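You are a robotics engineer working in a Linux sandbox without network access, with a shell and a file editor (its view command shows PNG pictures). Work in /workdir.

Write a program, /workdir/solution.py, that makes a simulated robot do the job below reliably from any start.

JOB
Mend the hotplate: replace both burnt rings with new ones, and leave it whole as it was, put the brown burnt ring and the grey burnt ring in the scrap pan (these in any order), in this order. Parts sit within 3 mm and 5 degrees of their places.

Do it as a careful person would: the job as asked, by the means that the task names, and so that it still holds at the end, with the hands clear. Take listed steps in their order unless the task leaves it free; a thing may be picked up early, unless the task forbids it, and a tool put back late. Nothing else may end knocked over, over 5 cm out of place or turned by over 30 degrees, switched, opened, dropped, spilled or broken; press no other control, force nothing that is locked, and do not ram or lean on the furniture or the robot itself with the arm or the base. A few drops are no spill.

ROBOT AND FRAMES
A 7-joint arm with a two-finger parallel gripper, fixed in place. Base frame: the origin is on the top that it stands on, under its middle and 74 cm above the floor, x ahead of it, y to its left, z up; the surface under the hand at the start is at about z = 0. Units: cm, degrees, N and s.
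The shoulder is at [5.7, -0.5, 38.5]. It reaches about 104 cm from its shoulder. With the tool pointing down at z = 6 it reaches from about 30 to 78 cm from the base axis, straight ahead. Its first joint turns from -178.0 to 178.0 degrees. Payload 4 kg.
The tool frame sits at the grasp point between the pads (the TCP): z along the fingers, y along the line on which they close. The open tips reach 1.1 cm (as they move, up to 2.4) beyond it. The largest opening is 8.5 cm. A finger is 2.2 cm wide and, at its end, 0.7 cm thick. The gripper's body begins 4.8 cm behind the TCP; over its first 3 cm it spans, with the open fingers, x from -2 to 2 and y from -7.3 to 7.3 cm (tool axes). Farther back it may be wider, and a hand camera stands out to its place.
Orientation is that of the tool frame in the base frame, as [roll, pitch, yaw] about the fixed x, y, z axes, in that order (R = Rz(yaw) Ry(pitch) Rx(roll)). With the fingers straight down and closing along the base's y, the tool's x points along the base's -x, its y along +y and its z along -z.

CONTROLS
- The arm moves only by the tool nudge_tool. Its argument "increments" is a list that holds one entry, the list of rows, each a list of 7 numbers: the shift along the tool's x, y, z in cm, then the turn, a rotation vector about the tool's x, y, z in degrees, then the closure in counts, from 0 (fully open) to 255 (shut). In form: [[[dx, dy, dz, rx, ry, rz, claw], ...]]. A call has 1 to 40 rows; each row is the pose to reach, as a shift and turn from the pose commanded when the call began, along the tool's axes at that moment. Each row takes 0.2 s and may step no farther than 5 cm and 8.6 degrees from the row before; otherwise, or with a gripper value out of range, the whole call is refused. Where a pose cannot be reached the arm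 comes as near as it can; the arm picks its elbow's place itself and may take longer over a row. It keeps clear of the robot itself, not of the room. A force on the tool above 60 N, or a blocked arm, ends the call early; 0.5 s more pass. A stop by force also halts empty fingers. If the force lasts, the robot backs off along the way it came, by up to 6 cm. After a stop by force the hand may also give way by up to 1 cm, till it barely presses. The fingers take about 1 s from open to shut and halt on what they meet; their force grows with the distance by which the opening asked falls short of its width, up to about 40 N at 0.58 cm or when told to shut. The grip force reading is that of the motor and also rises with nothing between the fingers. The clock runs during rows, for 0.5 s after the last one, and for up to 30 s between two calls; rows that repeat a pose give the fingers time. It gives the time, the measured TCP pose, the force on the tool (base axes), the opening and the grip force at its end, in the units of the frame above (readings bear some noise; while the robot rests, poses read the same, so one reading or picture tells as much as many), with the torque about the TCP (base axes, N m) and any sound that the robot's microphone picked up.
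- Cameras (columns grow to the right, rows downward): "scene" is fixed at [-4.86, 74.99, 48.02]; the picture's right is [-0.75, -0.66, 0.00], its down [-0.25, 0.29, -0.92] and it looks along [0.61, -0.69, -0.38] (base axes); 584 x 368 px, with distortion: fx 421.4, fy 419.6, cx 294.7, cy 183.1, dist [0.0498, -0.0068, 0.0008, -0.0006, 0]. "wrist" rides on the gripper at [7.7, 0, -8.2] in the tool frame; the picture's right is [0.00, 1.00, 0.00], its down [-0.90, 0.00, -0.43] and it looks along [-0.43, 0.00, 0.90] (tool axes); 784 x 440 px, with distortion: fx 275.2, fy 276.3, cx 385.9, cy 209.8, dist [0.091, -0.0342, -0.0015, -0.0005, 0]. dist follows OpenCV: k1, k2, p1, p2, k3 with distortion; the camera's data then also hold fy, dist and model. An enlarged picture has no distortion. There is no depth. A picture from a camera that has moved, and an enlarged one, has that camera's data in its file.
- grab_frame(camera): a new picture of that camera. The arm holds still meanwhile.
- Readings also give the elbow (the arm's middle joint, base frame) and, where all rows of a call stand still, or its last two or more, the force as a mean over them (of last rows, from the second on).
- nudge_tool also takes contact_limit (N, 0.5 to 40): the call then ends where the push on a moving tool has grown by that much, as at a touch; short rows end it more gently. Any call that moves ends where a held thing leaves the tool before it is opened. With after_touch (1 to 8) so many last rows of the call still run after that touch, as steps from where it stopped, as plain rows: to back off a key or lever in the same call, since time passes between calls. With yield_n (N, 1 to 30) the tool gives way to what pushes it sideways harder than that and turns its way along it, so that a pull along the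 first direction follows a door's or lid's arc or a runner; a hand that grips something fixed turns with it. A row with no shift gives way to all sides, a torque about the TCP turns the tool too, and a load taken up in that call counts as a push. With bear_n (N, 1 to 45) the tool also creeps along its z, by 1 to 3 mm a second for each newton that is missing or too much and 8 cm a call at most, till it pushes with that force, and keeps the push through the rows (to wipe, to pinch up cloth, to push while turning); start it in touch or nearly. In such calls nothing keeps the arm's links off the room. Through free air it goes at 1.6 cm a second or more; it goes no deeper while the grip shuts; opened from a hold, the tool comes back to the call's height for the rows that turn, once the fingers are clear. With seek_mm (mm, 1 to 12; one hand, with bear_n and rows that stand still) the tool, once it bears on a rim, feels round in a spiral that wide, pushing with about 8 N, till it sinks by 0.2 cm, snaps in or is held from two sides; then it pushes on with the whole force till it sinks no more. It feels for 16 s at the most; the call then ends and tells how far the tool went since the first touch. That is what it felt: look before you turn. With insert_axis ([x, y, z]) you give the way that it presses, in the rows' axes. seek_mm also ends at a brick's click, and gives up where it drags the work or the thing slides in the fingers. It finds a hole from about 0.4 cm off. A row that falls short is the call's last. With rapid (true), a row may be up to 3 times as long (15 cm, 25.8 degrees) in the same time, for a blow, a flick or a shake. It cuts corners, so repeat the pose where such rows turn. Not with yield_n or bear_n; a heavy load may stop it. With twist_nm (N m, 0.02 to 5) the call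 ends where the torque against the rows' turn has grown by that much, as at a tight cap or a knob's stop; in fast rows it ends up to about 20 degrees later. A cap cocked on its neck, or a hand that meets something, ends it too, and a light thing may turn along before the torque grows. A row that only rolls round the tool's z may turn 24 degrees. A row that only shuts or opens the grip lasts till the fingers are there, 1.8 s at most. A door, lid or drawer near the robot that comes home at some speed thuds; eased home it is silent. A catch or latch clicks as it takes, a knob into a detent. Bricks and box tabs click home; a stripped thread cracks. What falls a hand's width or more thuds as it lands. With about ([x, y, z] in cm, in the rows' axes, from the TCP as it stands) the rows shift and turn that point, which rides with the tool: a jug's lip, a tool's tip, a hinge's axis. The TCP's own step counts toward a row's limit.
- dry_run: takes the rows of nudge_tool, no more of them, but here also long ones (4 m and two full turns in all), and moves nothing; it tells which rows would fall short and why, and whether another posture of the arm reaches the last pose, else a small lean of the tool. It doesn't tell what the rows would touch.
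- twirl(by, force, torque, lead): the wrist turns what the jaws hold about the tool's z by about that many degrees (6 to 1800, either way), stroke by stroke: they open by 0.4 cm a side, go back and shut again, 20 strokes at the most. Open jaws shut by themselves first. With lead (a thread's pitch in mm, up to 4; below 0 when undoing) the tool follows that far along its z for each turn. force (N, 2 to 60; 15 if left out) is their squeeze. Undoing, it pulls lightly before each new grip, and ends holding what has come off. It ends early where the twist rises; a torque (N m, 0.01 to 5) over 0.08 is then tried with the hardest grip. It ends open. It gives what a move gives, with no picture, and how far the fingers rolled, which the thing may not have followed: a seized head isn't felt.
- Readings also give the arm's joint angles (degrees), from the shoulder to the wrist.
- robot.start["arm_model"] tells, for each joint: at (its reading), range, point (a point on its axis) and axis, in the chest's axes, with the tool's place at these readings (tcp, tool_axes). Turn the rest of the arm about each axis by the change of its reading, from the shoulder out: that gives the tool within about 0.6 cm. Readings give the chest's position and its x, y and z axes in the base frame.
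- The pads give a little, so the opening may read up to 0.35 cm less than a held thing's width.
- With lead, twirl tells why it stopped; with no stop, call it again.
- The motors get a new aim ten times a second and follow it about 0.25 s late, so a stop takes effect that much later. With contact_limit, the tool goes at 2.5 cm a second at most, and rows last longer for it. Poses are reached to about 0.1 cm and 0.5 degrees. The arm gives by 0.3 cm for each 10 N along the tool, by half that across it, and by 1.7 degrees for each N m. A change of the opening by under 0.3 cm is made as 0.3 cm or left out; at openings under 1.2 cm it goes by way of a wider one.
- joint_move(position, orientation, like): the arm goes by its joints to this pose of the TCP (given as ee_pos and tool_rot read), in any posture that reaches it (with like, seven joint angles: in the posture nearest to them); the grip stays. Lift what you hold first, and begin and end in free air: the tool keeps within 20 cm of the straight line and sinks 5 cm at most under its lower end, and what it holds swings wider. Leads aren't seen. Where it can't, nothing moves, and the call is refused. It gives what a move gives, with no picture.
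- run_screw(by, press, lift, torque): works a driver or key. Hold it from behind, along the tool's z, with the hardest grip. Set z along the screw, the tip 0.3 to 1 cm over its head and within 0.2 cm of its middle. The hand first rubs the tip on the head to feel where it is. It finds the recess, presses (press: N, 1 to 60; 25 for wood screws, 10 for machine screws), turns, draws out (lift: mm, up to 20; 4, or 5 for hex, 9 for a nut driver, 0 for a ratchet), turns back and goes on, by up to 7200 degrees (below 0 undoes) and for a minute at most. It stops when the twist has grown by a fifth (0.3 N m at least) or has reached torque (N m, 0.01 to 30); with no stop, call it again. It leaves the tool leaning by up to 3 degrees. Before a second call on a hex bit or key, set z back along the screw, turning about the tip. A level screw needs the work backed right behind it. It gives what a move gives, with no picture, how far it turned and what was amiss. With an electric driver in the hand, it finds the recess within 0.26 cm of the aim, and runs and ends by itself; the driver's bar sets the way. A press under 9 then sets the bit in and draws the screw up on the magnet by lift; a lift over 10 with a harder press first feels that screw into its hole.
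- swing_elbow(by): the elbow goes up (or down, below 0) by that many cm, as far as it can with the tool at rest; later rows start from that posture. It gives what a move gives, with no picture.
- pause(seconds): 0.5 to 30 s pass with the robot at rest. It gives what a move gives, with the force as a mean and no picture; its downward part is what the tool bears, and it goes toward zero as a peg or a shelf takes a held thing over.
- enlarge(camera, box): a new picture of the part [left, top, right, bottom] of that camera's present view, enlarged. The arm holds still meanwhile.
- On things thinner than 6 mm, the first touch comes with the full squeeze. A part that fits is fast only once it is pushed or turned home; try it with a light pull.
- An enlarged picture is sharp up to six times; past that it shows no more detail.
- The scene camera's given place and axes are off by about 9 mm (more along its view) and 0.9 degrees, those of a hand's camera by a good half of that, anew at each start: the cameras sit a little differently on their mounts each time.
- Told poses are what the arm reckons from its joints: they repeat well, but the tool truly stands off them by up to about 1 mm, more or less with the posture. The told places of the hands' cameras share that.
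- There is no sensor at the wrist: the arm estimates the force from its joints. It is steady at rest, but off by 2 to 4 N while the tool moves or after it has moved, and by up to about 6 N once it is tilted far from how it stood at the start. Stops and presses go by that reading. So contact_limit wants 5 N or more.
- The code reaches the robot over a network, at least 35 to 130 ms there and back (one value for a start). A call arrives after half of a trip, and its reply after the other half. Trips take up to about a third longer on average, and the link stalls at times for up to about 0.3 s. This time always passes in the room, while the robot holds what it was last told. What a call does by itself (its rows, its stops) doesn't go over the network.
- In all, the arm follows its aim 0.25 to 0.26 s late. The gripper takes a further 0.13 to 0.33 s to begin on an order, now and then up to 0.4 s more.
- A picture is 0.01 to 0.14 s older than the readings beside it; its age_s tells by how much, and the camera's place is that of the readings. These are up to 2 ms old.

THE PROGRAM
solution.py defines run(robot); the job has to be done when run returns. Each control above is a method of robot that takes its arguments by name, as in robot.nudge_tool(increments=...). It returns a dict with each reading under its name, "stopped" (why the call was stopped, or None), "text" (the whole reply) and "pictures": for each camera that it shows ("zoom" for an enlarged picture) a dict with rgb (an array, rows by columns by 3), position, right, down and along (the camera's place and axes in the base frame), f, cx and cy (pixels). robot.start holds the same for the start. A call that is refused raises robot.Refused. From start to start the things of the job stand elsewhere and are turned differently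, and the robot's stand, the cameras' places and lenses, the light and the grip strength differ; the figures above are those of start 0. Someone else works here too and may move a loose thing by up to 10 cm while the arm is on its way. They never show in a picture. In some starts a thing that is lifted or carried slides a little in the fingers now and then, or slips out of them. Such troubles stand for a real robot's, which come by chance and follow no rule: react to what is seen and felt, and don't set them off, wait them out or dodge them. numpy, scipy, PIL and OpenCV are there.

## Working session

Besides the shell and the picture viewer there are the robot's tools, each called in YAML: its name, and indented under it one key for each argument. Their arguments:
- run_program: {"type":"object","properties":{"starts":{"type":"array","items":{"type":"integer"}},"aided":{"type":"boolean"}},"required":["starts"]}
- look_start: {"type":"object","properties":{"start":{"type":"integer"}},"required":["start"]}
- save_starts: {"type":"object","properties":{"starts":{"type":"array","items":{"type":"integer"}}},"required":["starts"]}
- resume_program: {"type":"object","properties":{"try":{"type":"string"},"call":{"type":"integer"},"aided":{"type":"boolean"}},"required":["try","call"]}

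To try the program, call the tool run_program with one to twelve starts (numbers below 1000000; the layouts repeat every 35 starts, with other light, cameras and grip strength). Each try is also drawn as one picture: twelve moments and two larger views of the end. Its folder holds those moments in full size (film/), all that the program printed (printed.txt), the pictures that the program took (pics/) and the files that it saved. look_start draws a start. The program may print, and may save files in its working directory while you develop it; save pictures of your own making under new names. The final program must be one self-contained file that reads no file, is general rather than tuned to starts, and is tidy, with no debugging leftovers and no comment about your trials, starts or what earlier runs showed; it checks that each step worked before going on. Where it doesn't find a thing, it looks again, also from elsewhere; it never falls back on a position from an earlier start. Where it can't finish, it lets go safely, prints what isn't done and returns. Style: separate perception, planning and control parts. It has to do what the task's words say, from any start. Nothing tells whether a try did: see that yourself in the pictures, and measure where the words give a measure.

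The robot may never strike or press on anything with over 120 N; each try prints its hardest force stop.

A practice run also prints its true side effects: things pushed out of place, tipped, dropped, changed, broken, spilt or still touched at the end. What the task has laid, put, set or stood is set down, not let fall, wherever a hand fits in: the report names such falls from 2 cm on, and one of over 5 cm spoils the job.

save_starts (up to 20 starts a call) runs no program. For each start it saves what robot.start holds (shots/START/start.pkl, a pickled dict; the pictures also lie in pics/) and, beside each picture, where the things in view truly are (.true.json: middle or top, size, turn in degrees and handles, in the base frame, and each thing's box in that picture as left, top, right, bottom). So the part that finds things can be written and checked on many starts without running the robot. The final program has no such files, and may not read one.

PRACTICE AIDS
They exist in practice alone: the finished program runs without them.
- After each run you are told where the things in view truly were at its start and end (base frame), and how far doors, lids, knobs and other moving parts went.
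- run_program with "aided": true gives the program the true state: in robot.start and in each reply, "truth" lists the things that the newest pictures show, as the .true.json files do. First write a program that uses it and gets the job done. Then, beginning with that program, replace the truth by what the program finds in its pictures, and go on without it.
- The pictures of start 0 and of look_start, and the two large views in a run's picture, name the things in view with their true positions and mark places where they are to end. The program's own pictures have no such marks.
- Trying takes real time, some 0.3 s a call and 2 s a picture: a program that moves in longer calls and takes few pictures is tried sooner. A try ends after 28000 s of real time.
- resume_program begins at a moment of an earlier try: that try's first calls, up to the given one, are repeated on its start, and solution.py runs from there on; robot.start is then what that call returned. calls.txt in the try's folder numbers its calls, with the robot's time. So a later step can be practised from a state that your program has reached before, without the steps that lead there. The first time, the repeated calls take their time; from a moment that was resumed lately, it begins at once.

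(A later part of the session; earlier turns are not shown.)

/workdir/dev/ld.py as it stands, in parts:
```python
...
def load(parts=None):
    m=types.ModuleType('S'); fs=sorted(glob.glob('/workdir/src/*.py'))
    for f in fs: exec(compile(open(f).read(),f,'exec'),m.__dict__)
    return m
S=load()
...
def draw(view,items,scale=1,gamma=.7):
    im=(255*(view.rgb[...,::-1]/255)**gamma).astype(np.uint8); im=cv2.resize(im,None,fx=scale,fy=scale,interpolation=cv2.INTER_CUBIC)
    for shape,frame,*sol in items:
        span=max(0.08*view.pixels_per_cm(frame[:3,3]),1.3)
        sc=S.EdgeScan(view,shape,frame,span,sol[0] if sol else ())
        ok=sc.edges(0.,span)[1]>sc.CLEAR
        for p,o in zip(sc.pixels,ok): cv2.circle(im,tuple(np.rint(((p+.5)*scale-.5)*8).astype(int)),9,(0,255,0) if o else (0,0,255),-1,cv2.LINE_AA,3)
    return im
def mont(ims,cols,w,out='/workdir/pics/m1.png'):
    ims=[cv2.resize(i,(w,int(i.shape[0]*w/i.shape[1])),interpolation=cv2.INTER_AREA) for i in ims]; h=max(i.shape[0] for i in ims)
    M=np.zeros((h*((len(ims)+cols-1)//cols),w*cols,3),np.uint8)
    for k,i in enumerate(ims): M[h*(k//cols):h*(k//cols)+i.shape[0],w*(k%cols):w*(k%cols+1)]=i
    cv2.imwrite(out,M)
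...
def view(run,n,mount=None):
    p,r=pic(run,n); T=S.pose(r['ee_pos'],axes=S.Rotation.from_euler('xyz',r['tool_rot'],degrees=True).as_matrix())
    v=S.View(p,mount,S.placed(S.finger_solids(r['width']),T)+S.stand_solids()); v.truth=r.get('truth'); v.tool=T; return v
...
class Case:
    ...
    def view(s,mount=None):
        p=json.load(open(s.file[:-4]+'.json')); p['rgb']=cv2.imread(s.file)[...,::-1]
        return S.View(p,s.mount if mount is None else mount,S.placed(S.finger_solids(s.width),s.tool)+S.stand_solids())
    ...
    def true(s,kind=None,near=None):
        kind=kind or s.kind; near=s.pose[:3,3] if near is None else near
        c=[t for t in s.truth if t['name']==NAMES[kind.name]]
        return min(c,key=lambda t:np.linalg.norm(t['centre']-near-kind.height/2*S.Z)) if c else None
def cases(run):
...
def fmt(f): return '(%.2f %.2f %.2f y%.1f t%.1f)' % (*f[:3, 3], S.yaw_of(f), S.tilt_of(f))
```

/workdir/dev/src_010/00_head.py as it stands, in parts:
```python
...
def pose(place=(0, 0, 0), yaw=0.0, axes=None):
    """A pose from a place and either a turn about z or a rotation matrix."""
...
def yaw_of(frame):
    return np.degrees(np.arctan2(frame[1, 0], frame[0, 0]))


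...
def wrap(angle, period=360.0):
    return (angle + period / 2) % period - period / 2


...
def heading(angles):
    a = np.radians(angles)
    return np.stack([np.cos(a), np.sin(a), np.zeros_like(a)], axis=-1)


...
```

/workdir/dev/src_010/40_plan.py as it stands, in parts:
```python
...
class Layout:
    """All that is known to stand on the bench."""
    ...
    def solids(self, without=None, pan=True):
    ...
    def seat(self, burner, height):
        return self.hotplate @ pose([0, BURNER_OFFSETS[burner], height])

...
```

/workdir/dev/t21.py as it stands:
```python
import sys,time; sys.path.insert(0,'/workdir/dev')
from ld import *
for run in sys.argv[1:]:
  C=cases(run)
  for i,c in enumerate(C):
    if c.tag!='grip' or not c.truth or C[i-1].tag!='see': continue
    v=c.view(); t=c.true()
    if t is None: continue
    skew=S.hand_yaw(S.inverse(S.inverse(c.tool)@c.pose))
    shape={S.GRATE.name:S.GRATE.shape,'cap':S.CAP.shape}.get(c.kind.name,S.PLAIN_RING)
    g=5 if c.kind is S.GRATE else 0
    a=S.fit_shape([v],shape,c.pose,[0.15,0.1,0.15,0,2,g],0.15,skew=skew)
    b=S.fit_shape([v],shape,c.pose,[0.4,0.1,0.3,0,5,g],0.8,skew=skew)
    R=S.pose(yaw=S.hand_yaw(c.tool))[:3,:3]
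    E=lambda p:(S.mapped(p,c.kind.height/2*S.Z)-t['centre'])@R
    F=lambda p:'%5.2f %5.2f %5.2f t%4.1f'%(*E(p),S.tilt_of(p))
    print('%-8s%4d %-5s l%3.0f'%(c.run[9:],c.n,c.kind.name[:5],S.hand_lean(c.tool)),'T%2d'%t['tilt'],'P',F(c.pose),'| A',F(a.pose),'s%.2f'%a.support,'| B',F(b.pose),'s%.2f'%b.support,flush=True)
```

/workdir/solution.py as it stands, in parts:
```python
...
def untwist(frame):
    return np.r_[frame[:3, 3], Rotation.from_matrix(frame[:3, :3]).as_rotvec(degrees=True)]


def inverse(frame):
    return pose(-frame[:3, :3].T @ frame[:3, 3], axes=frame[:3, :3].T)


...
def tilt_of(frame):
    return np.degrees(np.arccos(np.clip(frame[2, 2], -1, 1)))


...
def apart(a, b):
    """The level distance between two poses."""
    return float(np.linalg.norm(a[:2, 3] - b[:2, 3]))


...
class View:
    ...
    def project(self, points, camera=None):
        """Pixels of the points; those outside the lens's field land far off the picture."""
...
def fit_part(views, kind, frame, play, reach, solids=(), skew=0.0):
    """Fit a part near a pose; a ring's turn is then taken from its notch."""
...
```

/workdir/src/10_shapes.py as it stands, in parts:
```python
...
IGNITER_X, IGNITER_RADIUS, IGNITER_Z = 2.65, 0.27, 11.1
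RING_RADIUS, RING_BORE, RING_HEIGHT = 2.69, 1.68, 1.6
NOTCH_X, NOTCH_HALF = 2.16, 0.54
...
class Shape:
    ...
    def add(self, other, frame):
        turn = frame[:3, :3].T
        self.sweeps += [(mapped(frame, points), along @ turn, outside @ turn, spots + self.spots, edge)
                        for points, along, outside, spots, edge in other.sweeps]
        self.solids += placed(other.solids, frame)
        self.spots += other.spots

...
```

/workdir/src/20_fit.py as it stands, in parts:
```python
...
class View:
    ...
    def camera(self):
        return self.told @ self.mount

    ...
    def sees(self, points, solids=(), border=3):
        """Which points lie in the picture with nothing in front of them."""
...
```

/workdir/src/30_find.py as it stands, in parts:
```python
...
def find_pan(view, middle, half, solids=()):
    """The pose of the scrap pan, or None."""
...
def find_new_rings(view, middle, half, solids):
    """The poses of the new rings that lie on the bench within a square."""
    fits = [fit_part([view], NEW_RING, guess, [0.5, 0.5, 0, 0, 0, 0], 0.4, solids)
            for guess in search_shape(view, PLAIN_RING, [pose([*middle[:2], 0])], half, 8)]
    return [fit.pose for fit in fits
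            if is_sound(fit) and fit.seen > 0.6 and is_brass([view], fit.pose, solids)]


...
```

```bash
cd /workdir && sed -i 's/RING_RADIUS, RING_BORE, RING_HEIGHT = 2.69, 1.68, 1.6/RING_RADIUS, RING_BORE, RING_HEIGHT = 2.71, 1.70, 1.6/' src/10_shapes.py && (python3 dev/t21.py 011 012_start0 012_start4 012_start6 > /tmp/a.txt 2>&1 &  python3 dev/t21.py 012_start1 012_start9 > /tmp/b.txt 2>&1; wait); cat /tmp/a.txt /tmp/b.txt > /tmp/g.txt; python3 - <<'EOF'
import re,numpy as np
rows=[]
for l in open('/tmp/g.txt'):
    m=re.findall(r'-?\d+\.?\d*',l[18:])
    k=l[13:18]; v=list(map(float,m)); rows.append((k,v,l))
np.set_printoptions(precision=2,suppress=True)
for k in sorted(set(r[0] for r in rows)):
    V=np.array([r[1] for r in rows if r[0]==k and r[1][1]<10])
    print(k,len(V),'P',V[:,2:5].mean(0),V[:,2:5].std(0),'A',V[:,6:9].mean(0),V[:,6:9].std(0),'B',V[:,11:14].mean(0),V[:,11:14].std(0),V[:,15].mean().round(3))
EOF
cat > dev/t22.py <<'EOF'
import sys,time; sys.path.insert(0,'/workdir/dev')
from ld import *
import itertools
for run in sys.argv[1:]:
  C=cases(run)
  for r,G in itertools.groupby(C,key=lambda c:c.run):
    G=list(G); ref=[c for c in G if c.tag]
    first=ref[0].n if ref else 999
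    hp=ref[0].hotplate if ref else None
    if hp is None:
        g=[t for c in G for t in c.truth if t['name']=='pan grate']; cs={tuple(t['centre']) for t in g}; hp=S.pose([*np.mean(list(cs),axis=0)[:2],0],g[0]['yaw']-90)
    L=S.Layout(); L.hotplate=hp
    for b in (0,1):
        for k,z in((S.BURNT_RING,S.SEAT_Z),(S.CAP,S.CAP_SEAT_Z),(S.GRATE,S.TRAY_Z)): L.add(k,L.seat(b,z))
    for c in [c for c in G if c.n<first and 'wrist' in c.file][1:]:
        if c.n<21: continue
        v=c.view(); mid=v.camera[:3,3]+v.camera[:3,2]*(-v.camera[2,3]/v.camera[2,2])
        t0=time.process_time(); R=S.find_new_rings(v,mid,40,L.solids()); t1=time.process_time(); P=S.find_pan(v,mid,40,L.solids()); t2=time.process_time()
        T=[t for t in c.truth if t['name']=='new flame ring']; out=[]
        for t in T:
            f=[p for p in R if np.linalg.norm(p[:2,3]-t['centre'][:2])<2]
            vis=v.sees(np.array(t['centre'])+.8*S.Z+2.2*S.heading(np.arange(0,360,30)),L.solids()).mean()
            out.append('ring d%.0f vis%.1f '%(np.linalg.norm(np.array(t['centre'])-v.camera[:3,3]),vis)+('e%.2f y%.0f'%(np.linalg.norm(f[0][:2,3]-t['centre'][:2]),S.wrap(S.yaw_of(f[0])+90-t['yaw'])) if f else 'MISS'))
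        false=[fmt(p) for p in R if all(np.linalg.norm(p[:2,3]-t['centre'][:2])>2 for t in T)]
        pt=[t for t in c.truth if t['name']=='scrap']
        print(r[4:],c.n,'%.1f %.1fs'%(t1-t0,t2-t1),*out,'FALSE %s'%false if false else '','pan',('e%.2f y%.1f'%(np.linalg.norm(P[:2,3]-pt[0]['top'][:2]),S.wrap(S.yaw_of(P)-pt[0]['yaw'],90)) if pt else 'FALSE') if P is not None else ('MISS d%.0f'%np.linalg.norm(np.array(pt[0]['top'])-v.camera[:3,3]) if pt else '-'),flush=True)
EOF
(python3 dev/t22.py 011 012_start0 012_start4 012_start6 > /tmp/a.txt 2>&1 &  python3 dev/t22.py 012_start1 012_start9 > /tmp/b.txt 2>&1; wait); cat /tmp/a.txt /tmp/b.txt
```

```text
burnt 44 P [-0.   -0.01 -0.03] [0.1  0.05 0.23] A [ 0.03 -0.    0.07] [0.08 0.07 0.05] B [ 0.03 -0.    0.07] [0.09 0.07 0.05] 0.975
cap   38 P [ 0.05  0.   -0.01] [0.06 0.03 0.04] A [0.05 0.01 0.01] [0.06 0.06 0.04] B [0.05 0.01 0.01] [0.06 0.07 0.04] 0.903
grate 37 P [ 0.02 -0.01  0.03] [0.06 0.05 0.1 ] A [0.06 0.01 0.03] [0.06 0.08 0.04] B [0.06 0.01 0.03] [0.06 0.08 0.04] 0.914
new r 18 P [ 0.06  0.01 -0.  ] [0.06 0.03 0.06] A [0.11 0.01 0.09] [0.08 0.07 0.06] B [0.11 0.01 0.1 ] [0.08 0.07 0.05] 0.963
start11 24 1.1 0.3s ring d58 vis0.0 MISS ring d74 vis0.0 MISS  pan e0.23 y-0.1
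start11 27 1.0 0.2s ring d50 vis1.0 e0.18 y-0 ring d39 vis1.0 e0.17 y-1  pan MISS d91
start11 30 0.9 0.3s ring d41 vis1.0 e0.20 y-2 ring d50 vis0.8 e0.16 y0  pan MISS d53
start11 33 0.8 0.3s ring d66 vis0.0 MISS ring d83 vis0.0 MISS  pan e0.44 y-1.1
start2 24 0.6 0.3s ring d75 vis0.0 MISS ring d77 vis0.0 MISS  pan e0.14 y0.1
start2 27 0.6 0.2s ring d39 vis1.0 e0.16 y-0 ring d41 vis1.0 e0.16 y-1  pan MISS d74
start2 30 0.6 0.2s ring d50 vis0.0 MISS ring d54 vis0.6 MISS  pan MISS d52
start2 33 0.7 0.3s ring d83 vis0.0 MISS ring d85 vis0.0 MISS  pan e0.17 y-1.2
start2 37 0.8 0.2s ring d45 vis1.0 e0.19 y-1 ring d42 vis1.0 e0.15 y-1  pan MISS d94
start2 40 0.5 0.3s ring d78 vis0.0 MISS ring d80 vis0.0 MISS  pan e0.31 y-0.2
start2 43 0.4 0.3s ring d66 vis0.0 MISS ring d69 vis0.0 MISS  pan e0.09 y0.1
start2 46 0.5 0.3s ring d68 vis0.0 MISS ring d71 vis0.0 MISS  pan MISS d29
start2 49 0.5 0.2s ring d26 vis1.0 e0.17 y1 ring d28 vis1.0 e0.12 y-0  pan MISS d69
start2 52 0.5 0.2s ring d28 vis1.0 e0.12 y-1 ring d27 vis1.0 e0.07 y-1  pan MISS d78
start2 55 0.5 0.3s ring d40 vis1.0 e0.13 y-0 ring d44 vis1.0 e0.07 y-2  pan MISS d45
start2 58 0.3 0.2s ring d39 vis0.0 MISS ring d42 vis0.0 MISS  pan MISS d47
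start2 61 0.6 0.3s ring d82 vis0.0 MISS ring d84 vis0.0 MISS  pan e0.34 y0.1
start2 64 0.8 0.3s ring d80 vis0.0 MISS ring d83 vis0.0 MISS  pan e0.13 y-1.5
start2 67 0.6 0.2s ring d30 vis0.5 MISS ring d29 vis1.0 e0.15 y-0  pan MISS d83
start2 70 0.8 0.2s ring d35 vis1.0 e0.26 y-1 ring d31 vis1.0 e0.20 y-1  pan MISS d88
start3 24 0.6 0.3s ring d54 vis1.0 e0.29 y0 ring d74 vis0.0 MISS  pan e0.33 y0.2
start3 27 0.7 0.2s ring d43 vis0.0 MISS ring d40 vis1.0 e0.25 y1  pan MISS d68
start3 30 0.9 0.2s ring d40 vis1.0 e0.23 y2 ring d51 vis1.0 e0.30 y-2  pan MISS d52
start3 33 0.9 0.3s ring d59 vis0.0 MISS ring d81 vis0.0 MISS  pan e0.22 y-0.0
start3 36 0.9 0.2s ring d59 vis1.0 MISS ring d43 vis1.0 e0.07 y0  pan MISS d92
start3 39 0.6 0.3s ring d61 vis0.2 MISS ring d80 vis0.0 MISS  pan e0.22 y0.2
start3 42 0.5 0.3s ring d45 vis0.0 MISS ring d67 vis0.0 MISS  pan e0.29 y0.0
start3 45 0.5 0.3s ring d44 vis1.0 e0.27 y-1 ring d66 vis0.0 MISS  pan e0.28 y0.1
start5 24 1.3 0.5s ring d58 vis1.0 MISS ring d67 vis0.0 MISS  pan e0.52 y2.2
start5 27 1.4 0.2s ring d46 vis0.8 e0.13 y1 ring d41 vis1.0 e0.06 y0  pan MISS d78
start5 30 1.3 0.2s ring d41 vis1.0 e0.08 y0 ring d48 vis1.0 e0.06 y2  pan MISS d54
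start5 33 1.3 0.4s ring d62 vis0.0 MISS ring d72 vis0.0 MISS  pan e0.38 y0.3
start5 36 1.8 0.8s ring d59 vis1.0 e0.07 y23 ring d50 vis1.0 e0.17 y3 FALSE ['(34.00 30.81 0.00 y95.3 t0.0)'] pan MISS d101
start7 24 1.1 0.5s ring d60 vis0.5 MISS ring d70 vis0.0 MISS  pan e0.01 y0.2
start7 27 1.2 0.2s ring d44 vis1.0 e0.09 y-1 ring d40 vis1.0 e0.10 y-1  pan MISS d76
start7 30 1.1 0.3s ring d43 vis1.0 e0.04 y-1 ring d49 vis1.0 e0.08 y1  pan MISS d55
start7 33 1.3 0.4s ring d64 vis0.0 MISS ring d75 vis0.0 MISS  pan e0.05 y0.2
start7 36 2.2 0.8s ring d56 vis1.0 e0.34 y-1 ring d47 vis1.0 e0.18 y-2  pan MISS d103
start8 24 1.3 0.5s ring d68 vis0.0 MISS ring d72 vis0.0 MISS  pan e0.20 y1.2
start8 27 1.5 0.3s ring d41 vis1.0 e0.10 y-0 ring d41 vis1.0 e0.15 y2  pan MISS d81
start8 30 1.5 0.3s ring d50 vis1.0 e0.22 y0 ring d50 vis1.0 e0.20 y-1  pan MISS d56
start8 33 1.9 0.5s ring d73 vis0.0 MISS ring d77 vis0.0 MISS  pan e0.19 y-0.4
start8 36 1.8 0.8s ring d52 vis1.0 e0.27 y-10 ring d46 vis1.0 e0.26 y10  pan MISS d104
start8 39 1.3 0.5s ring d70 vis0.0 MISS ring d75 vis0.0 MISS  pan e0.16 y-0.5
start8 42 0.7 0.5s ring d68 vis0.0 MISS ring d72 vis0.0 MISS  pan e0.22 y-0.5
start8 45 0.7 0.4s ring d67 vis0.0 MISS ring d70 vis0.0 MISS  pan e0.14 y-0.4
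start0 24 1.3 0.5s ring d72 vis0.0 MISS ring d77 vis0.0 MISS  pan e0.12 y0.3
start0 27 1.3 0.3s ring d41 vis1.0 e0.11 y0 ring d43 vis1.0 e0.11 y-2  pan MISS d64
start0 30 1.0 0.3s ring d49 vis0.0 MISS ring d54 vis1.0 e0.15 y-1  pan MISS d50
start0 33 1.7 0.5s ring d67 vis0.0 MISS ring d72 vis0.0 MISS  pan e0.32 y1.8
start0 36 1.3 0.5s ring d69 vis0.0 MISS ring d72 vis0.0 MISS  pan e0.37 y2.3
start0 39 0.8 0.5s ring d65 vis0.0 MISS ring d70 vis0.0 MISS  pan e0.19 y0.3
start0 42 0.7 0.4s ring d63 vis0.0 MISS ring d69 vis0.0 MISS  pan e0.16 y0.2
start0 45 1.2 0.2s ring d29 vis1.0 e0.14 y0 ring d29 vis1.0 e0.11 y-0  pan MISS d76
start0 48 0.9 0.3s ring d34 vis0.8 e0.06 y39 ring d29 vis1.0 e0.01 y-0  pan MISS d71
start4 24 0.6 0.4s ring d62 vis0.4 MISS ring d76 vis0.0 MISS  pan e0.23 y-0.4
start4 27 1.0 0.5s ring d36 vis0.4 MISS ring d42 vis1.0 e0.16 y-0  pan MISS d57
start4 30 1.4 0.5s ring d43 vis1.0 e0.06 y-1 ring d53 vis0.6 e0.19 y-2  pan MISS d52
start4 33 1.3 0.5s ring d68 vis0.0 MISS ring d83 vis0.0 MISS  pan e0.21 y-0.5
start4 36 0.9 0.5s ring d68 vis0.0 MISS ring d83 vis0.0 MISS  pan e0.38 y-0.9
start4 39 0.9 0.5s ring d54 vis0.0 MISS ring d70 vis0.0 MISS  pan e0.06 y-0.5
start4 42 0.8 0.5s ring d52 vis0.3 MISS ring d68 vis0.0 MISS  pan e0.10 y-0.4
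start4 45 0.7 0.2s ring d27 vis0.0 MISS ring d27 vis1.0 e0.16 y-0  pan MISS d62
start4 48 1.0 0.2s ring d27 vis0.0 MISS ring d31 vis1.0 e0.13 y-1  pan MISS d51
start4 51 0.9 0.5s ring d32 vis1.0 e0.05 y0 ring d44 vis0.4 MISS  pan MISS d43
start4 54 0.9 0.5s ring d32 vis1.0 e0.07 y-1 ring d43 vis1.0 e0.13 y-1  pan MISS d45
start6 24 1.1 0.5s ring d74 vis0.0 MISS ring d85 vis0.0 MISS  pan e0.15 y0.1
start6 27 1.2 0.3s ring d41 vis1.0 e0.13 y-1 ring d46 vis1.0 e0.23 y11  pan MISS d65
start6 30 1.1 0.5s ring d52 vis1.0 e0.22 y2 ring d61 vis0.6 MISS  pan MISS d51
start6 33 1.3 0.5s ring d81 vis0.0 MISS ring d92 vis0.0 MISS  pan e0.24 y0.2
start6 36 1.3 0.3s ring d44 vis1.0 e0.15 y-1 ring d41 vis1.0 e0.21 y0  pan MISS d89
start1 24 1.5 0.3s ring d74 vis0.0 MISS ring d87 vis0.0 MISS  pan e0.12 y-0.9
start1 27 1.3 0.2s ring d42 vis1.0 e0.20 y1 ring d49 vis1.0 MISS  pan MISS d67
start1 30 0.8 0.2s ring d52 vis1.0 e0.20 y5 ring d62 vis0.4 MISS  pan MISS d53
start1 33 0.9 0.3s ring d81 vis0.0 MISS ring d95 vis0.0 MISS  pan e0.00 y0.1
start1 36 1.3 0.4s ring d39 vis1.0 e0.15 y-0 ring d40 vis1.0 e0.14 y-1  pan MISS d77
start10 24 0.6 0.3s ring d55 vis0.0 MISS ring d64 vis0.0 MISS  pan e0.12 y-0.1
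start10 28 0.8 0.2s ring d52 vis1.0 e0.09 y-0 ring d45 vis1.0 e0.05 y1  pan MISS d82
start12 24 0.9 0.3s ring d68 vis0.0 MISS ring d54 vis1.0 e0.11 y-0  pan e0.07 y-0.1
start12 27 1.1 0.2s ring d41 vis1.0 e0.07 y1 ring d49 vis0.4 MISS  pan MISS d80
start12 30 0.7 0.2s ring d48 vis1.0 e0.02 y0 ring d41 vis1.0 e0.13 y1  pan MISS d57
start12 33 0.8 0.3s ring d73 vis0.0 MISS ring d58 vis0.0 MISS  pan e0.10 y-0.2
start12 36 1.3 0.5s ring d49 vis1.0 e0.09 y-3 ring d63 vis1.0 e0.11 y10  pan MISS d105
start13 24 0.9 0.3s ring d71 vis0.0 MISS ring d58 vis0.8 MISS  pan e0.23 y-0.4
start13 27 0.8 0.2s ring d41 vis1.0 e0.12 y-1 ring d45 vis1.0 e0.09 y4  pan MISS d80
start13 30 0.6 0.2s ring d51 vis0.4 e0.96 y-42 ring d43 vis1.0 e0.13 y0  pan MISS d57
start13 33 1.0 0.3s ring d81 vis0.0 MISS ring d67 vis0.0 MISS  pan e0.40 y-0.3
start13 36 1.0 0.2s ring d46 vis1.0 e0.07 y0 ring d57 vis1.0 e0.08 y1  pan MISS d100
start13 39 0.5 0.3s ring d78 vis0.0 MISS ring d65 vis0.1 MISS  pan e0.32 y-0.2
start13 42 0.5 0.3s ring d73 vis0.0 MISS ring d57 vis0.0 MISS  pan e0.08 y-0.1
start13 45 0.4 0.3s ring d69 vis0.0 MISS ring d55 vis0.0 MISS  pan e0.33 y-0.2
start13 48 0.5 0.2s ring d30 vis1.0 e0.07 y2 ring d35 vis1.0 e0.07 y2  pan MISS d74
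start13 51 0.5 0.2s ring d29 vis1.0 e0.08 y-0 ring d31 vis0.8 e0.06 y1  pan MISS d69
start13 54 0.3 0.2s ring d46 vis0.0 MISS ring d34 vis0.2 MISS  pan MISS d45
start13 57 0.6 0.3s ring d44 vis1.0 e0.18 y-1 ring d33 vis1.0 e0.12 y0  pan e0.20 y-3.6
start14 24 0.9 0.5s ring d66 vis0.0 MISS ring d77 vis0.0 MISS  pan e0.19 y0.3
start14 27 1.1 0.3s ring d40 vis1.0 MISS ring d41 vis1.0 e0.24 y155  pan MISS d78
start14 30 1.1 0.4s ring d47 vis1.0 e0.27 y-1 ring d55 vis0.0 MISS  pan e0.19 y-2.2
start14 33 1.3 0.5s ring d76 vis0.0 MISS ring d88 vis0.0 MISS  pan e0.62 y0.1
start14 36 1.1 0.5s ring d72 vis0.0 MISS ring d84 vis0.0 MISS  pan e0.34 y0.3
start14 39 0.5 0.4s ring d66 vis0.0 MISS ring d78 vis0.0 MISS  pan e0.05 y0.3
start14 42 0.5 0.5s ring d67 vis0.0 MISS ring d79 vis0.0 MISS  pan e0.34 y0.4
start14 45 1.1 0.2s ring d29 vis1.0 e0.07 y-2 ring d35 vis0.8 e0.15 y0  pan MISS d61
start14 48 1.0 0.3s ring d27 vis1.0 e0.06 y0 ring d30 vis1.0 e0.15 y0  pan MISS d68
start14 51 0.5 0.3s ring d41 vis0.0 MISS ring d51 vis0.0 MISS  pan MISS d45
start14 54 0.7 0.2s ring d39 vis1.0 e0.31 y-0 ring d49 vis0.0 MISS  pan MISS d47
start14 57 1.1 0.7s ring d71 vis0.0 MISS ring d84 vis0.0 MISS  pan MISS d25
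start14 68 0.9 0.5s ring d67 vis0.0 MISS ring d79 vis0.0 MISS  pan e0.27 y0.3
start14 71 0.6 0.5s ring d67 vis0.0 MISS ring d79 vis0.0 MISS  pan e0.05 y0.5
start15 24 1.7 0.5s ring d58 vis1.0 e0.02 y0 ring d71 vis0.7 MISS  pan e0.25 y0.0
start15 27 1.9 0.3s ring d31 vis0.2 MISS ring d38 vis1.0 e0.07 y-25  pan MISS d52
start15 30 1.3 0.3s ring d41 vis1.0 e0.06 y-1 ring d49 vis1.0 e0.06 y1  pan MISS d52
start15 33 1.3 0.4s ring d66 vis0.0 MISS ring d79 vis0.0 MISS  pan e0.08 y-0.0
start15 36 0.8 0.5s ring d66 vis0.0 MISS ring d79 vis0.0 MISS  pan e0.28 y-0.0
start15 39 0.9 0.5s ring d52 vis0.0 MISS ring d66 vis0.0 MISS  pan e0.09 y-0.1
start15 42 0.9 0.5s ring d51 vis0.0 MISS ring d65 vis0.0 MISS  pan e0.04 y-0.0
start15 45 1.2 0.2s ring d19 vis0.0 MISS ring d25 vis1.0 e0.03 y1  pan MISS d52
start15 48 1.5 0.3s ring d29 vis0.0 MISS ring d32 vis0.2 MISS  pan MISS d52
start15 51 0.9 0.5s ring d30 vis1.0 e0.03 y0 ring d40 vis0.8 e0.12 y11  pan MISS d44
start15 54 0.8 0.2s ring d30 vis1.0 e0.03 y-0 ring d39 vis1.0 e0.10 y0  pan MISS d46
start9 24 1.2 0.4s ring d73 vis0.0 MISS ring d74 vis0.0 MISS  pan e0.14 y-0.0
start9 27 1.2 0.2s ring d40 vis1.0 e0.09 y-1 ring d41 vis1.0 e0.15 y-0  pan MISS d67
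start9 30 1.5 0.3s ring d50 vis0.8 e0.90 y48 ring d52 vis1.0 e0.24 y0  pan MISS d53
```

```bash
cd /workdir/dev && cat > t23.py <<'EOF'
from ld import *
ims=[]
c=[c for c in cases('011_start5') if c.n==36][0]; v=c.view(); ims.append(draw(v,[(S.PLAIN_RING,S.pose([34,30.81,0]))],2)); print([ (t['name'],t.get('centre')) for t in c.truth if 'new' in t['name']])
for r,n in (('011_start2',46),('012_start14',57),('012_start14',27)):
    c=[c for c in cases(r) if c.n==n][0]; ims.append(draw(c.view(),[]))
mont(ims,2,700)
EOF
python3 t23.py
```

```text
[('new flame ring', [37.2, 29.8, 0.8]), ('new flame ring', [22.7, 23.6, 0.8])]
```

View /workdir/pics/m1.png

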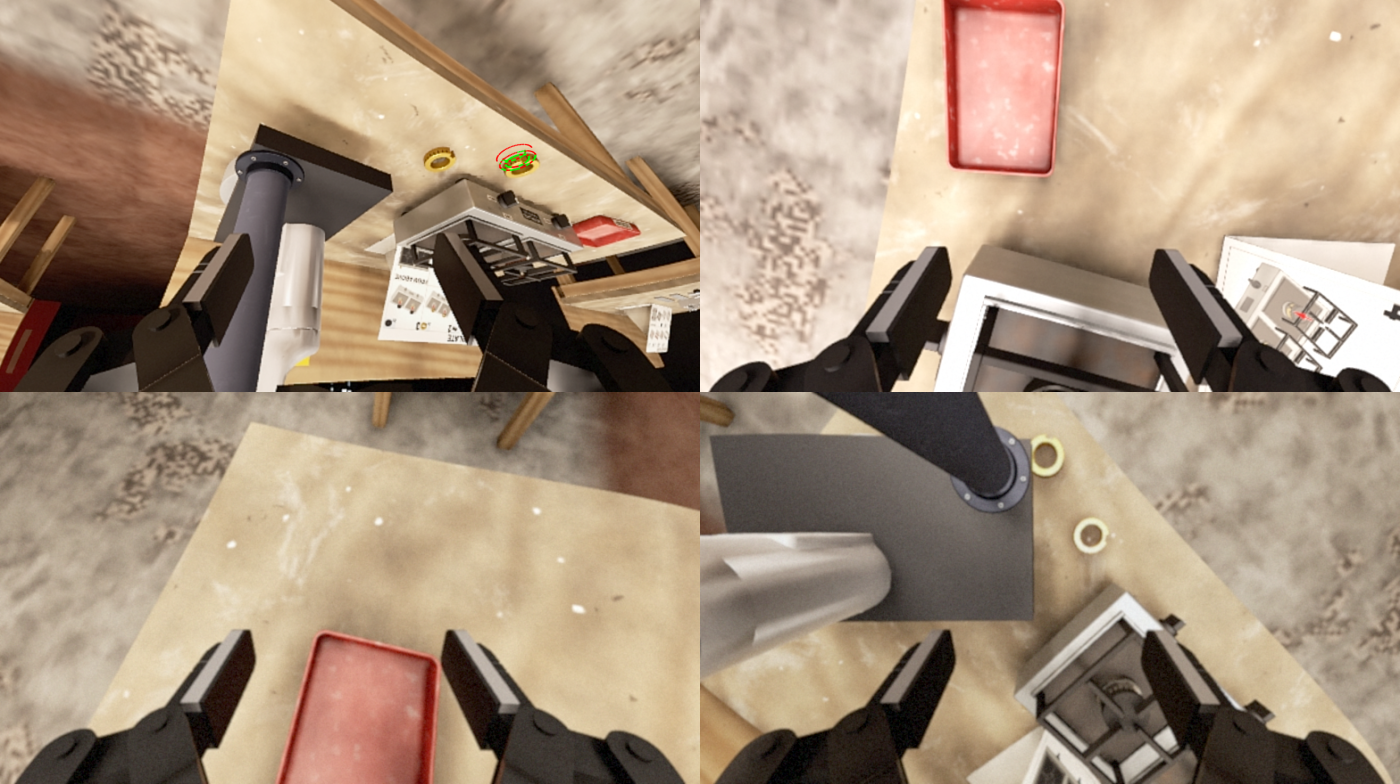

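```bash
cd /workdir && python3 -c "
import json
d=json.load(open('shots/0/pics/000_scene.true.json'))
print({k:v for k,v in d.items() if k!='things'})
for t in d['things']: print({k:v for k,v in t.items() if k!='box'})
"; grep -h "dry short" runs/01[12]*/log.txt | wc -l; grep -h "dry short" runs/01[12]*/log.txt | cut -c1-260 | shuf -n 6 --random-source=solution.py; grep -h " PLAN" runs/01[12]*/log.txt | grep -o "\[.*s\]" | sort -t[ -k2 -n | tail -5; cat > dev/t24.py <<'EOF'
import sys,time; sys.path.insert(0,'/workdir/dev')
from ld import *
import itertools
for run in sys.argv[1:]:
  for r,G in itertools.groupby(cases(run),key=lambda c:c.run):
    G=list(G); ref=[c for c in G if c.tag]
    if not ref: continue
    L=S.Layout(); L.hotplate=ref[0].hotplate
    P=[[L.add(k,L.seat(b,z)) for k,z in((S.BURNT_RING,S.SEAT_Z),(S.CAP,S.CAP_SEAT_Z),(S.GRATE,S.TRAY_Z))] for b in (0,1)]
    Z=[c for c in G if 'zoom' in c.file][2:6]; out=[]
    for pair in (Z[:2],Z[2:]):
        views=[c.view(ref[0].mount) for c in pair]
        aim=views[0].camera[:3,3]; b=min((0,1),key=lambda b:np.linalg.norm(views[0].project(L.seat(b,11)[:3,3])-views[0].size/2))
        for p in P[b][1:]:
            sol=L.solids(without=p)
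            f=S.fit_part(views,p.kind,p.pose,[1,1,1,12,12,5],1.0,sol); e=S.untwist(S.inverse(p.pose)@f.pose)
            g=S.fit_part(views,p.kind,p.pose,[.3,.3,0,0,0,3],.3,sol)
            out.append('%s %s t%.0f s%.2f v%.2f flat %.2f s%.2f'%(p.kind.name[0],e[:3].round(1),S.tilt_of(f.pose),f.support,f.seen,S.apart(g.pose,p.pose),g.support))
    print(r[9:],' | '.join(out[0::2]),' | '.join(o[o.index('t'):] for o in out[1::2]),flush=True)
EOF
(python3 dev/t24.py 011 012_start0 012_start4 012_start6 > /tmp/a.txt 2>&1 &  python3 dev/t24.py 012_start1 012_start9 > /tmp/b.txt 2>&1; wait); cat /tmp/a.txt /tmp/b.txt
```

```text
{'time_s': 0.0}
{'name': 'new flame ring', 'centre': [26.1, 27.1, 0.8], 'size': [5.2, 5.2, 1.6], 'yaw': 51.0, 'tilt': 0, 'foot_top_z': [0.0, 1.6]}
{'name': 'burner cap', 'centre': [60.0, 7.0, 11.7], 'size': [5.8, 5.8, 1.5], 'yaw': 180.0, 'tilt': 0, 'foot_top_z': [10.9, 12.4]}
{'name': 'pan grate', 'centre': [60.0, 7.0, 11.3], 'size': [16.0, 16.0, 5.5], 'yaw': 180.0, 'tilt': 0, 'foot_top_z': [8.5, 14.0]}
{'name': 'new flame ring', 'centre': [18.7, 14.7, 0.8], 'size': [5.2, 5.2, 1.6], 'yaw': -177.0, 'tilt': 0, 'foot_top_z': [0.0, 1.6]}
{'name': 'burner cap', 'centre': [40.0, 7.0, 11.7], 'size': [5.8, 5.8, 1.5], 'yaw': 180.0, 'tilt': 0, 'foot_top_z': [10.9, 12.4]}
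{'name': 'pan grate', 'centre': [40.0, 7.0, 11.3], 'size': [16.0, 16.0, 5.5], 'yaw': 180.0, 'tilt': 0, 'foot_top_z': [8.5, 14.0]}
{'name': 'burnt ring', 'centre': [60.0, 7.0, 10.7], 'size': [5.2, 5.2, 1.6], 'yaw': 180.0, 'tilt': 0, 'foot_top_z': [9.9, 11.5]}
{'name': 'burnt ring', 'centre': [40.0, 7.0, 10.7], 'size': [5.2, 5.2, 1.6], 'yaw': 180.0, 'tilt': 0, 'foot_top_z': [9.9, 11.5]}
{'name': 'scrap', 'top': [82.2, 16.2, 0.4], 'size': [15.4, 10.4], 'yaw': -152.0}
{'name': 'salvaged hotplate', 'centre': [50.0, 6.0, 5.6], 'size': [40.0, 24.0, 11.1], 'yaw': 180.0, 'tilt': 0, 'foot_top_z': [0.0, 11.1]}
{'name': 'salvaged hotplate left knob', 'centre': [60.0, 19.1, 4.5], 'handles': [[60.0, 20.0, 4.5]], 'moves': 'turns', 'axis': [0.0, -1.0, 0.0], 'pivot': [60.0, 18.0, 4.5], 'now': -0.0, 'shut_open': [0.0, 90.0]}
{'name': 'salvaged hotplate right knob', 'centre': [40.0, 19.1, 4.5], 'handles': [[40.0, 20.0, 4.5]], 'moves': 'turns', 'axis': [0.0, -1.0, 0.0], 'pivot': [40.0, 18.0, 4.5], 'now': 0.0, 'shut_open': [0.0, 90.0]}
{'name': 'leaflet', 'centre': [48.2, -29.6, 13.3], 'size': [42.0, 19.3, 26.5], 'yaw': 171.0, 'tilt': 0, 'foot_top_z': [0.0, 26.5]}
30
  #314 dry short: 'would fall short: row 11, 12, 13, 14, 15, 16, 17, 18, 19, 20 (row 11: joint 4 at its end (1 is at the shoulder); short by 0.1 cm and 4.0 degrees; another posture of the arm reaches the last pose)'
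  #261 dry short: 'would fall short: row 13, 14, 15, 16, 17, 18, 19, 20, 21, 22, 23, 24, 25 (row 13: joint 4 at its end (1 is at the shoulder); short by 0.1 cm and 8.0 degrees; another posture of the arm reaches the last pose)'
  #64 dry short: "would fall short: row 30, 31, 32, 33, 34 (row 30: the arm would meet the robot's body; short by 1.5 cm and 3.0 degrees; another posture of the arm reaches the last pose)"
  #315 dry short: 'would fall short: row 12, 13, 14, 15, 16, 17, 18, 19, 20, 21 (row 12: joint 4 at its end (1 is at the shoulder); short by 0.1 cm and 6.0 degrees; another posture of the arm reaches the last pose)'
  #283 dry short: 'would fall short: row 12, 13, 14, 15, 16, 17 (row 12: joint 4 at its end (1 is at the shoulder); short by 0.1 cm and 7.0 degrees; another posture of the arm reaches the last pose)'
  #320 dry short: 'would fall short: row 6, 7, 8, 9, 10, 11 (row 6: joint 4 at its end (1 is at the shoulder); short by 1.0 cm and 8.0 degrees; another posture of the arm reaches the last pose)'
[0.6s]
[0.7s]
[0.8s]
[0.9s]
[0.9s]
11 c [-0.  0.  0.] t1 s0.97 v0.83 flat 0.00 s0.97 | c [-0.   0.  -0.1] t1 s1.00 v0.85 flat 0.01 s1.00 t0 s0.98 v0.96 flat 0.01 s0.97 | t0 s0.95 v0.97 flat 0.00 s0.94
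2 c [ 0. -0.  0.] t1 s1.00 v0.85 flat 0.00 s1.00 | c [-0.  0. -0.] t1 s1.00 v0.83 flat 0.00 s1.00 t0 s0.98 v0.98 flat 0.01 s0.95 | t0 s0.94 v0.97 flat 0.01 s0.88
3 c [0.  0.  0.1] t1 s0.91 v0.83 flat 0.00 s0.92 | c [0. 0. 0.] t2 s0.93 v0.83 flat 0.02 s0.93 t0 s0.96 v0.95 flat 0.01 s0.96 | t0 s0.94 v0.99 flat 0.00 s0.94
5 c [0. 0. 0.] t1 s1.00 v0.83 flat 0.01 s1.00 | c [0. 0. 0.] t2 s0.98 v0.86 flat 0.00 s1.00 t0 s0.98 v0.97 flat 0.01 s0.98 | t0 s0.98 v0.96 flat 0.00 s0.97
7 c [ 0.  0. -0.] t2 s1.00 v0.83 flat 0.01 s1.00 | c [0. 0. 0.] t1 s1.00 v0.83 flat 0.00 s1.00 t0 s0.99 v0.96 flat 0.01 s0.99 | t0 s0.98 v0.96 flat 0.01 s0.98
8 c [ 0. -0.  0.] t2 s1.00 v0.83 flat 0.01 s1.00 | c [0.  0.  0.1] t2 s1.00 v0.83 flat 0.01 s1.00 t0 s0.98 v0.98 flat 0.00 s0.97 | t0 s0.98 v0.98 flat 0.01 s0.97
0 c [0.1 0.  0.1] t4 s0.99 v0.86 flat 0.00 s1.00 | c [0. 0. 0.] t2 s0.99 v0.86 flat 0.00 s1.00 t0 s0.99 v0.96 flat 0.00 s0.98 | t0 s0.98 v0.96 flat 0.00 s0.99
4 c [ 0.  -0.   0.1] t1 s1.00 v0.83 flat 0.01 s1.00 | c [-0.   0.  -0.1] t1 s1.00 v0.83 flat 0.01 s1.00 t0 s0.98 v0.98 flat 0.01 s0.96 | t0 s0.96 v0.98 flat 0.01 s0.93
6 c [ 0. -0.  0.] t1 s0.99 v0.83 flat 0.01 s0.99 | c [ 0. -0.  0.] t1 s0.99 v0.86 flat 0.00 s0.99 t0 s0.98 v0.98 flat 0.01 s0.98 | t0 s0.98 v0.97 flat 0.00 s0.99
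1 c [-0.   0.1  0.1] t4 s0.93 v0.83 flat 0.03 s0.97 | c [ 0.  -0.   0.1] t0 s0.97 v0.83 flat 0.00 s0.97 t0 s0.98 v0.96 flat 0.01 s0.99 | t0 s0.97 v0.96 flat 0.00 s0.98
10 c [ 0. -0. -0.] t3 s1.00 v0.83 flat 0.01 s1.00 | c [-0.  0. -0.] t1 s0.97 v0.83 flat 0.01 s0.97 t0 s0.98 v0.96 flat 0.00 s0.99 | t0 s0.98 v0.94 flat 0.00 s0.97
12 c [ 0. -0. -0.] t3 s0.95 v0.83 flat 0.01 s0.95 | c [-0.3  0.2  0. ] t21 s0.92 v0.83 flat 0.01 s0.92 t0 s0.96 v0.97 flat 0.00 s0.96 | t0 s0.96 v0.96 flat 0.01 s0.97
13 c [ 0.1 -0.   0.1] t3 s0.98 v0.86 flat 0.01 s1.00 | c [-0. -0. -0.] t0 s0.98 v0.86 flat 0.01 s0.98 t0 s0.98 v0.98 flat 0.01 s0.98 | t0 s0.98 v0.98 flat 0.01 s0.98
15 c [ 0.1 -0.   0. ] t4 s1.00 v0.83 flat 0.02 s1.00 | c [-0. -0. -0.] t1 s0.99 v0.83 flat 0.02 s1.00 t0 s0.97 v0.93 flat 0.01 s0.98 | t0 s0.98 v0.92 flat 0.01 s0.98
9 c [ 0. -0.  0.] t2 s1.00 v0.83 flat 0.01 s1.00 | c [-0.  -0.1  0. ] t4 s0.97 v0.85 flat 0.00 s1.00 t0 s0.99 v0.96 flat 0.00 s0.98 | t0 s0.98 v0.96 flat 0.01 s0.98
```

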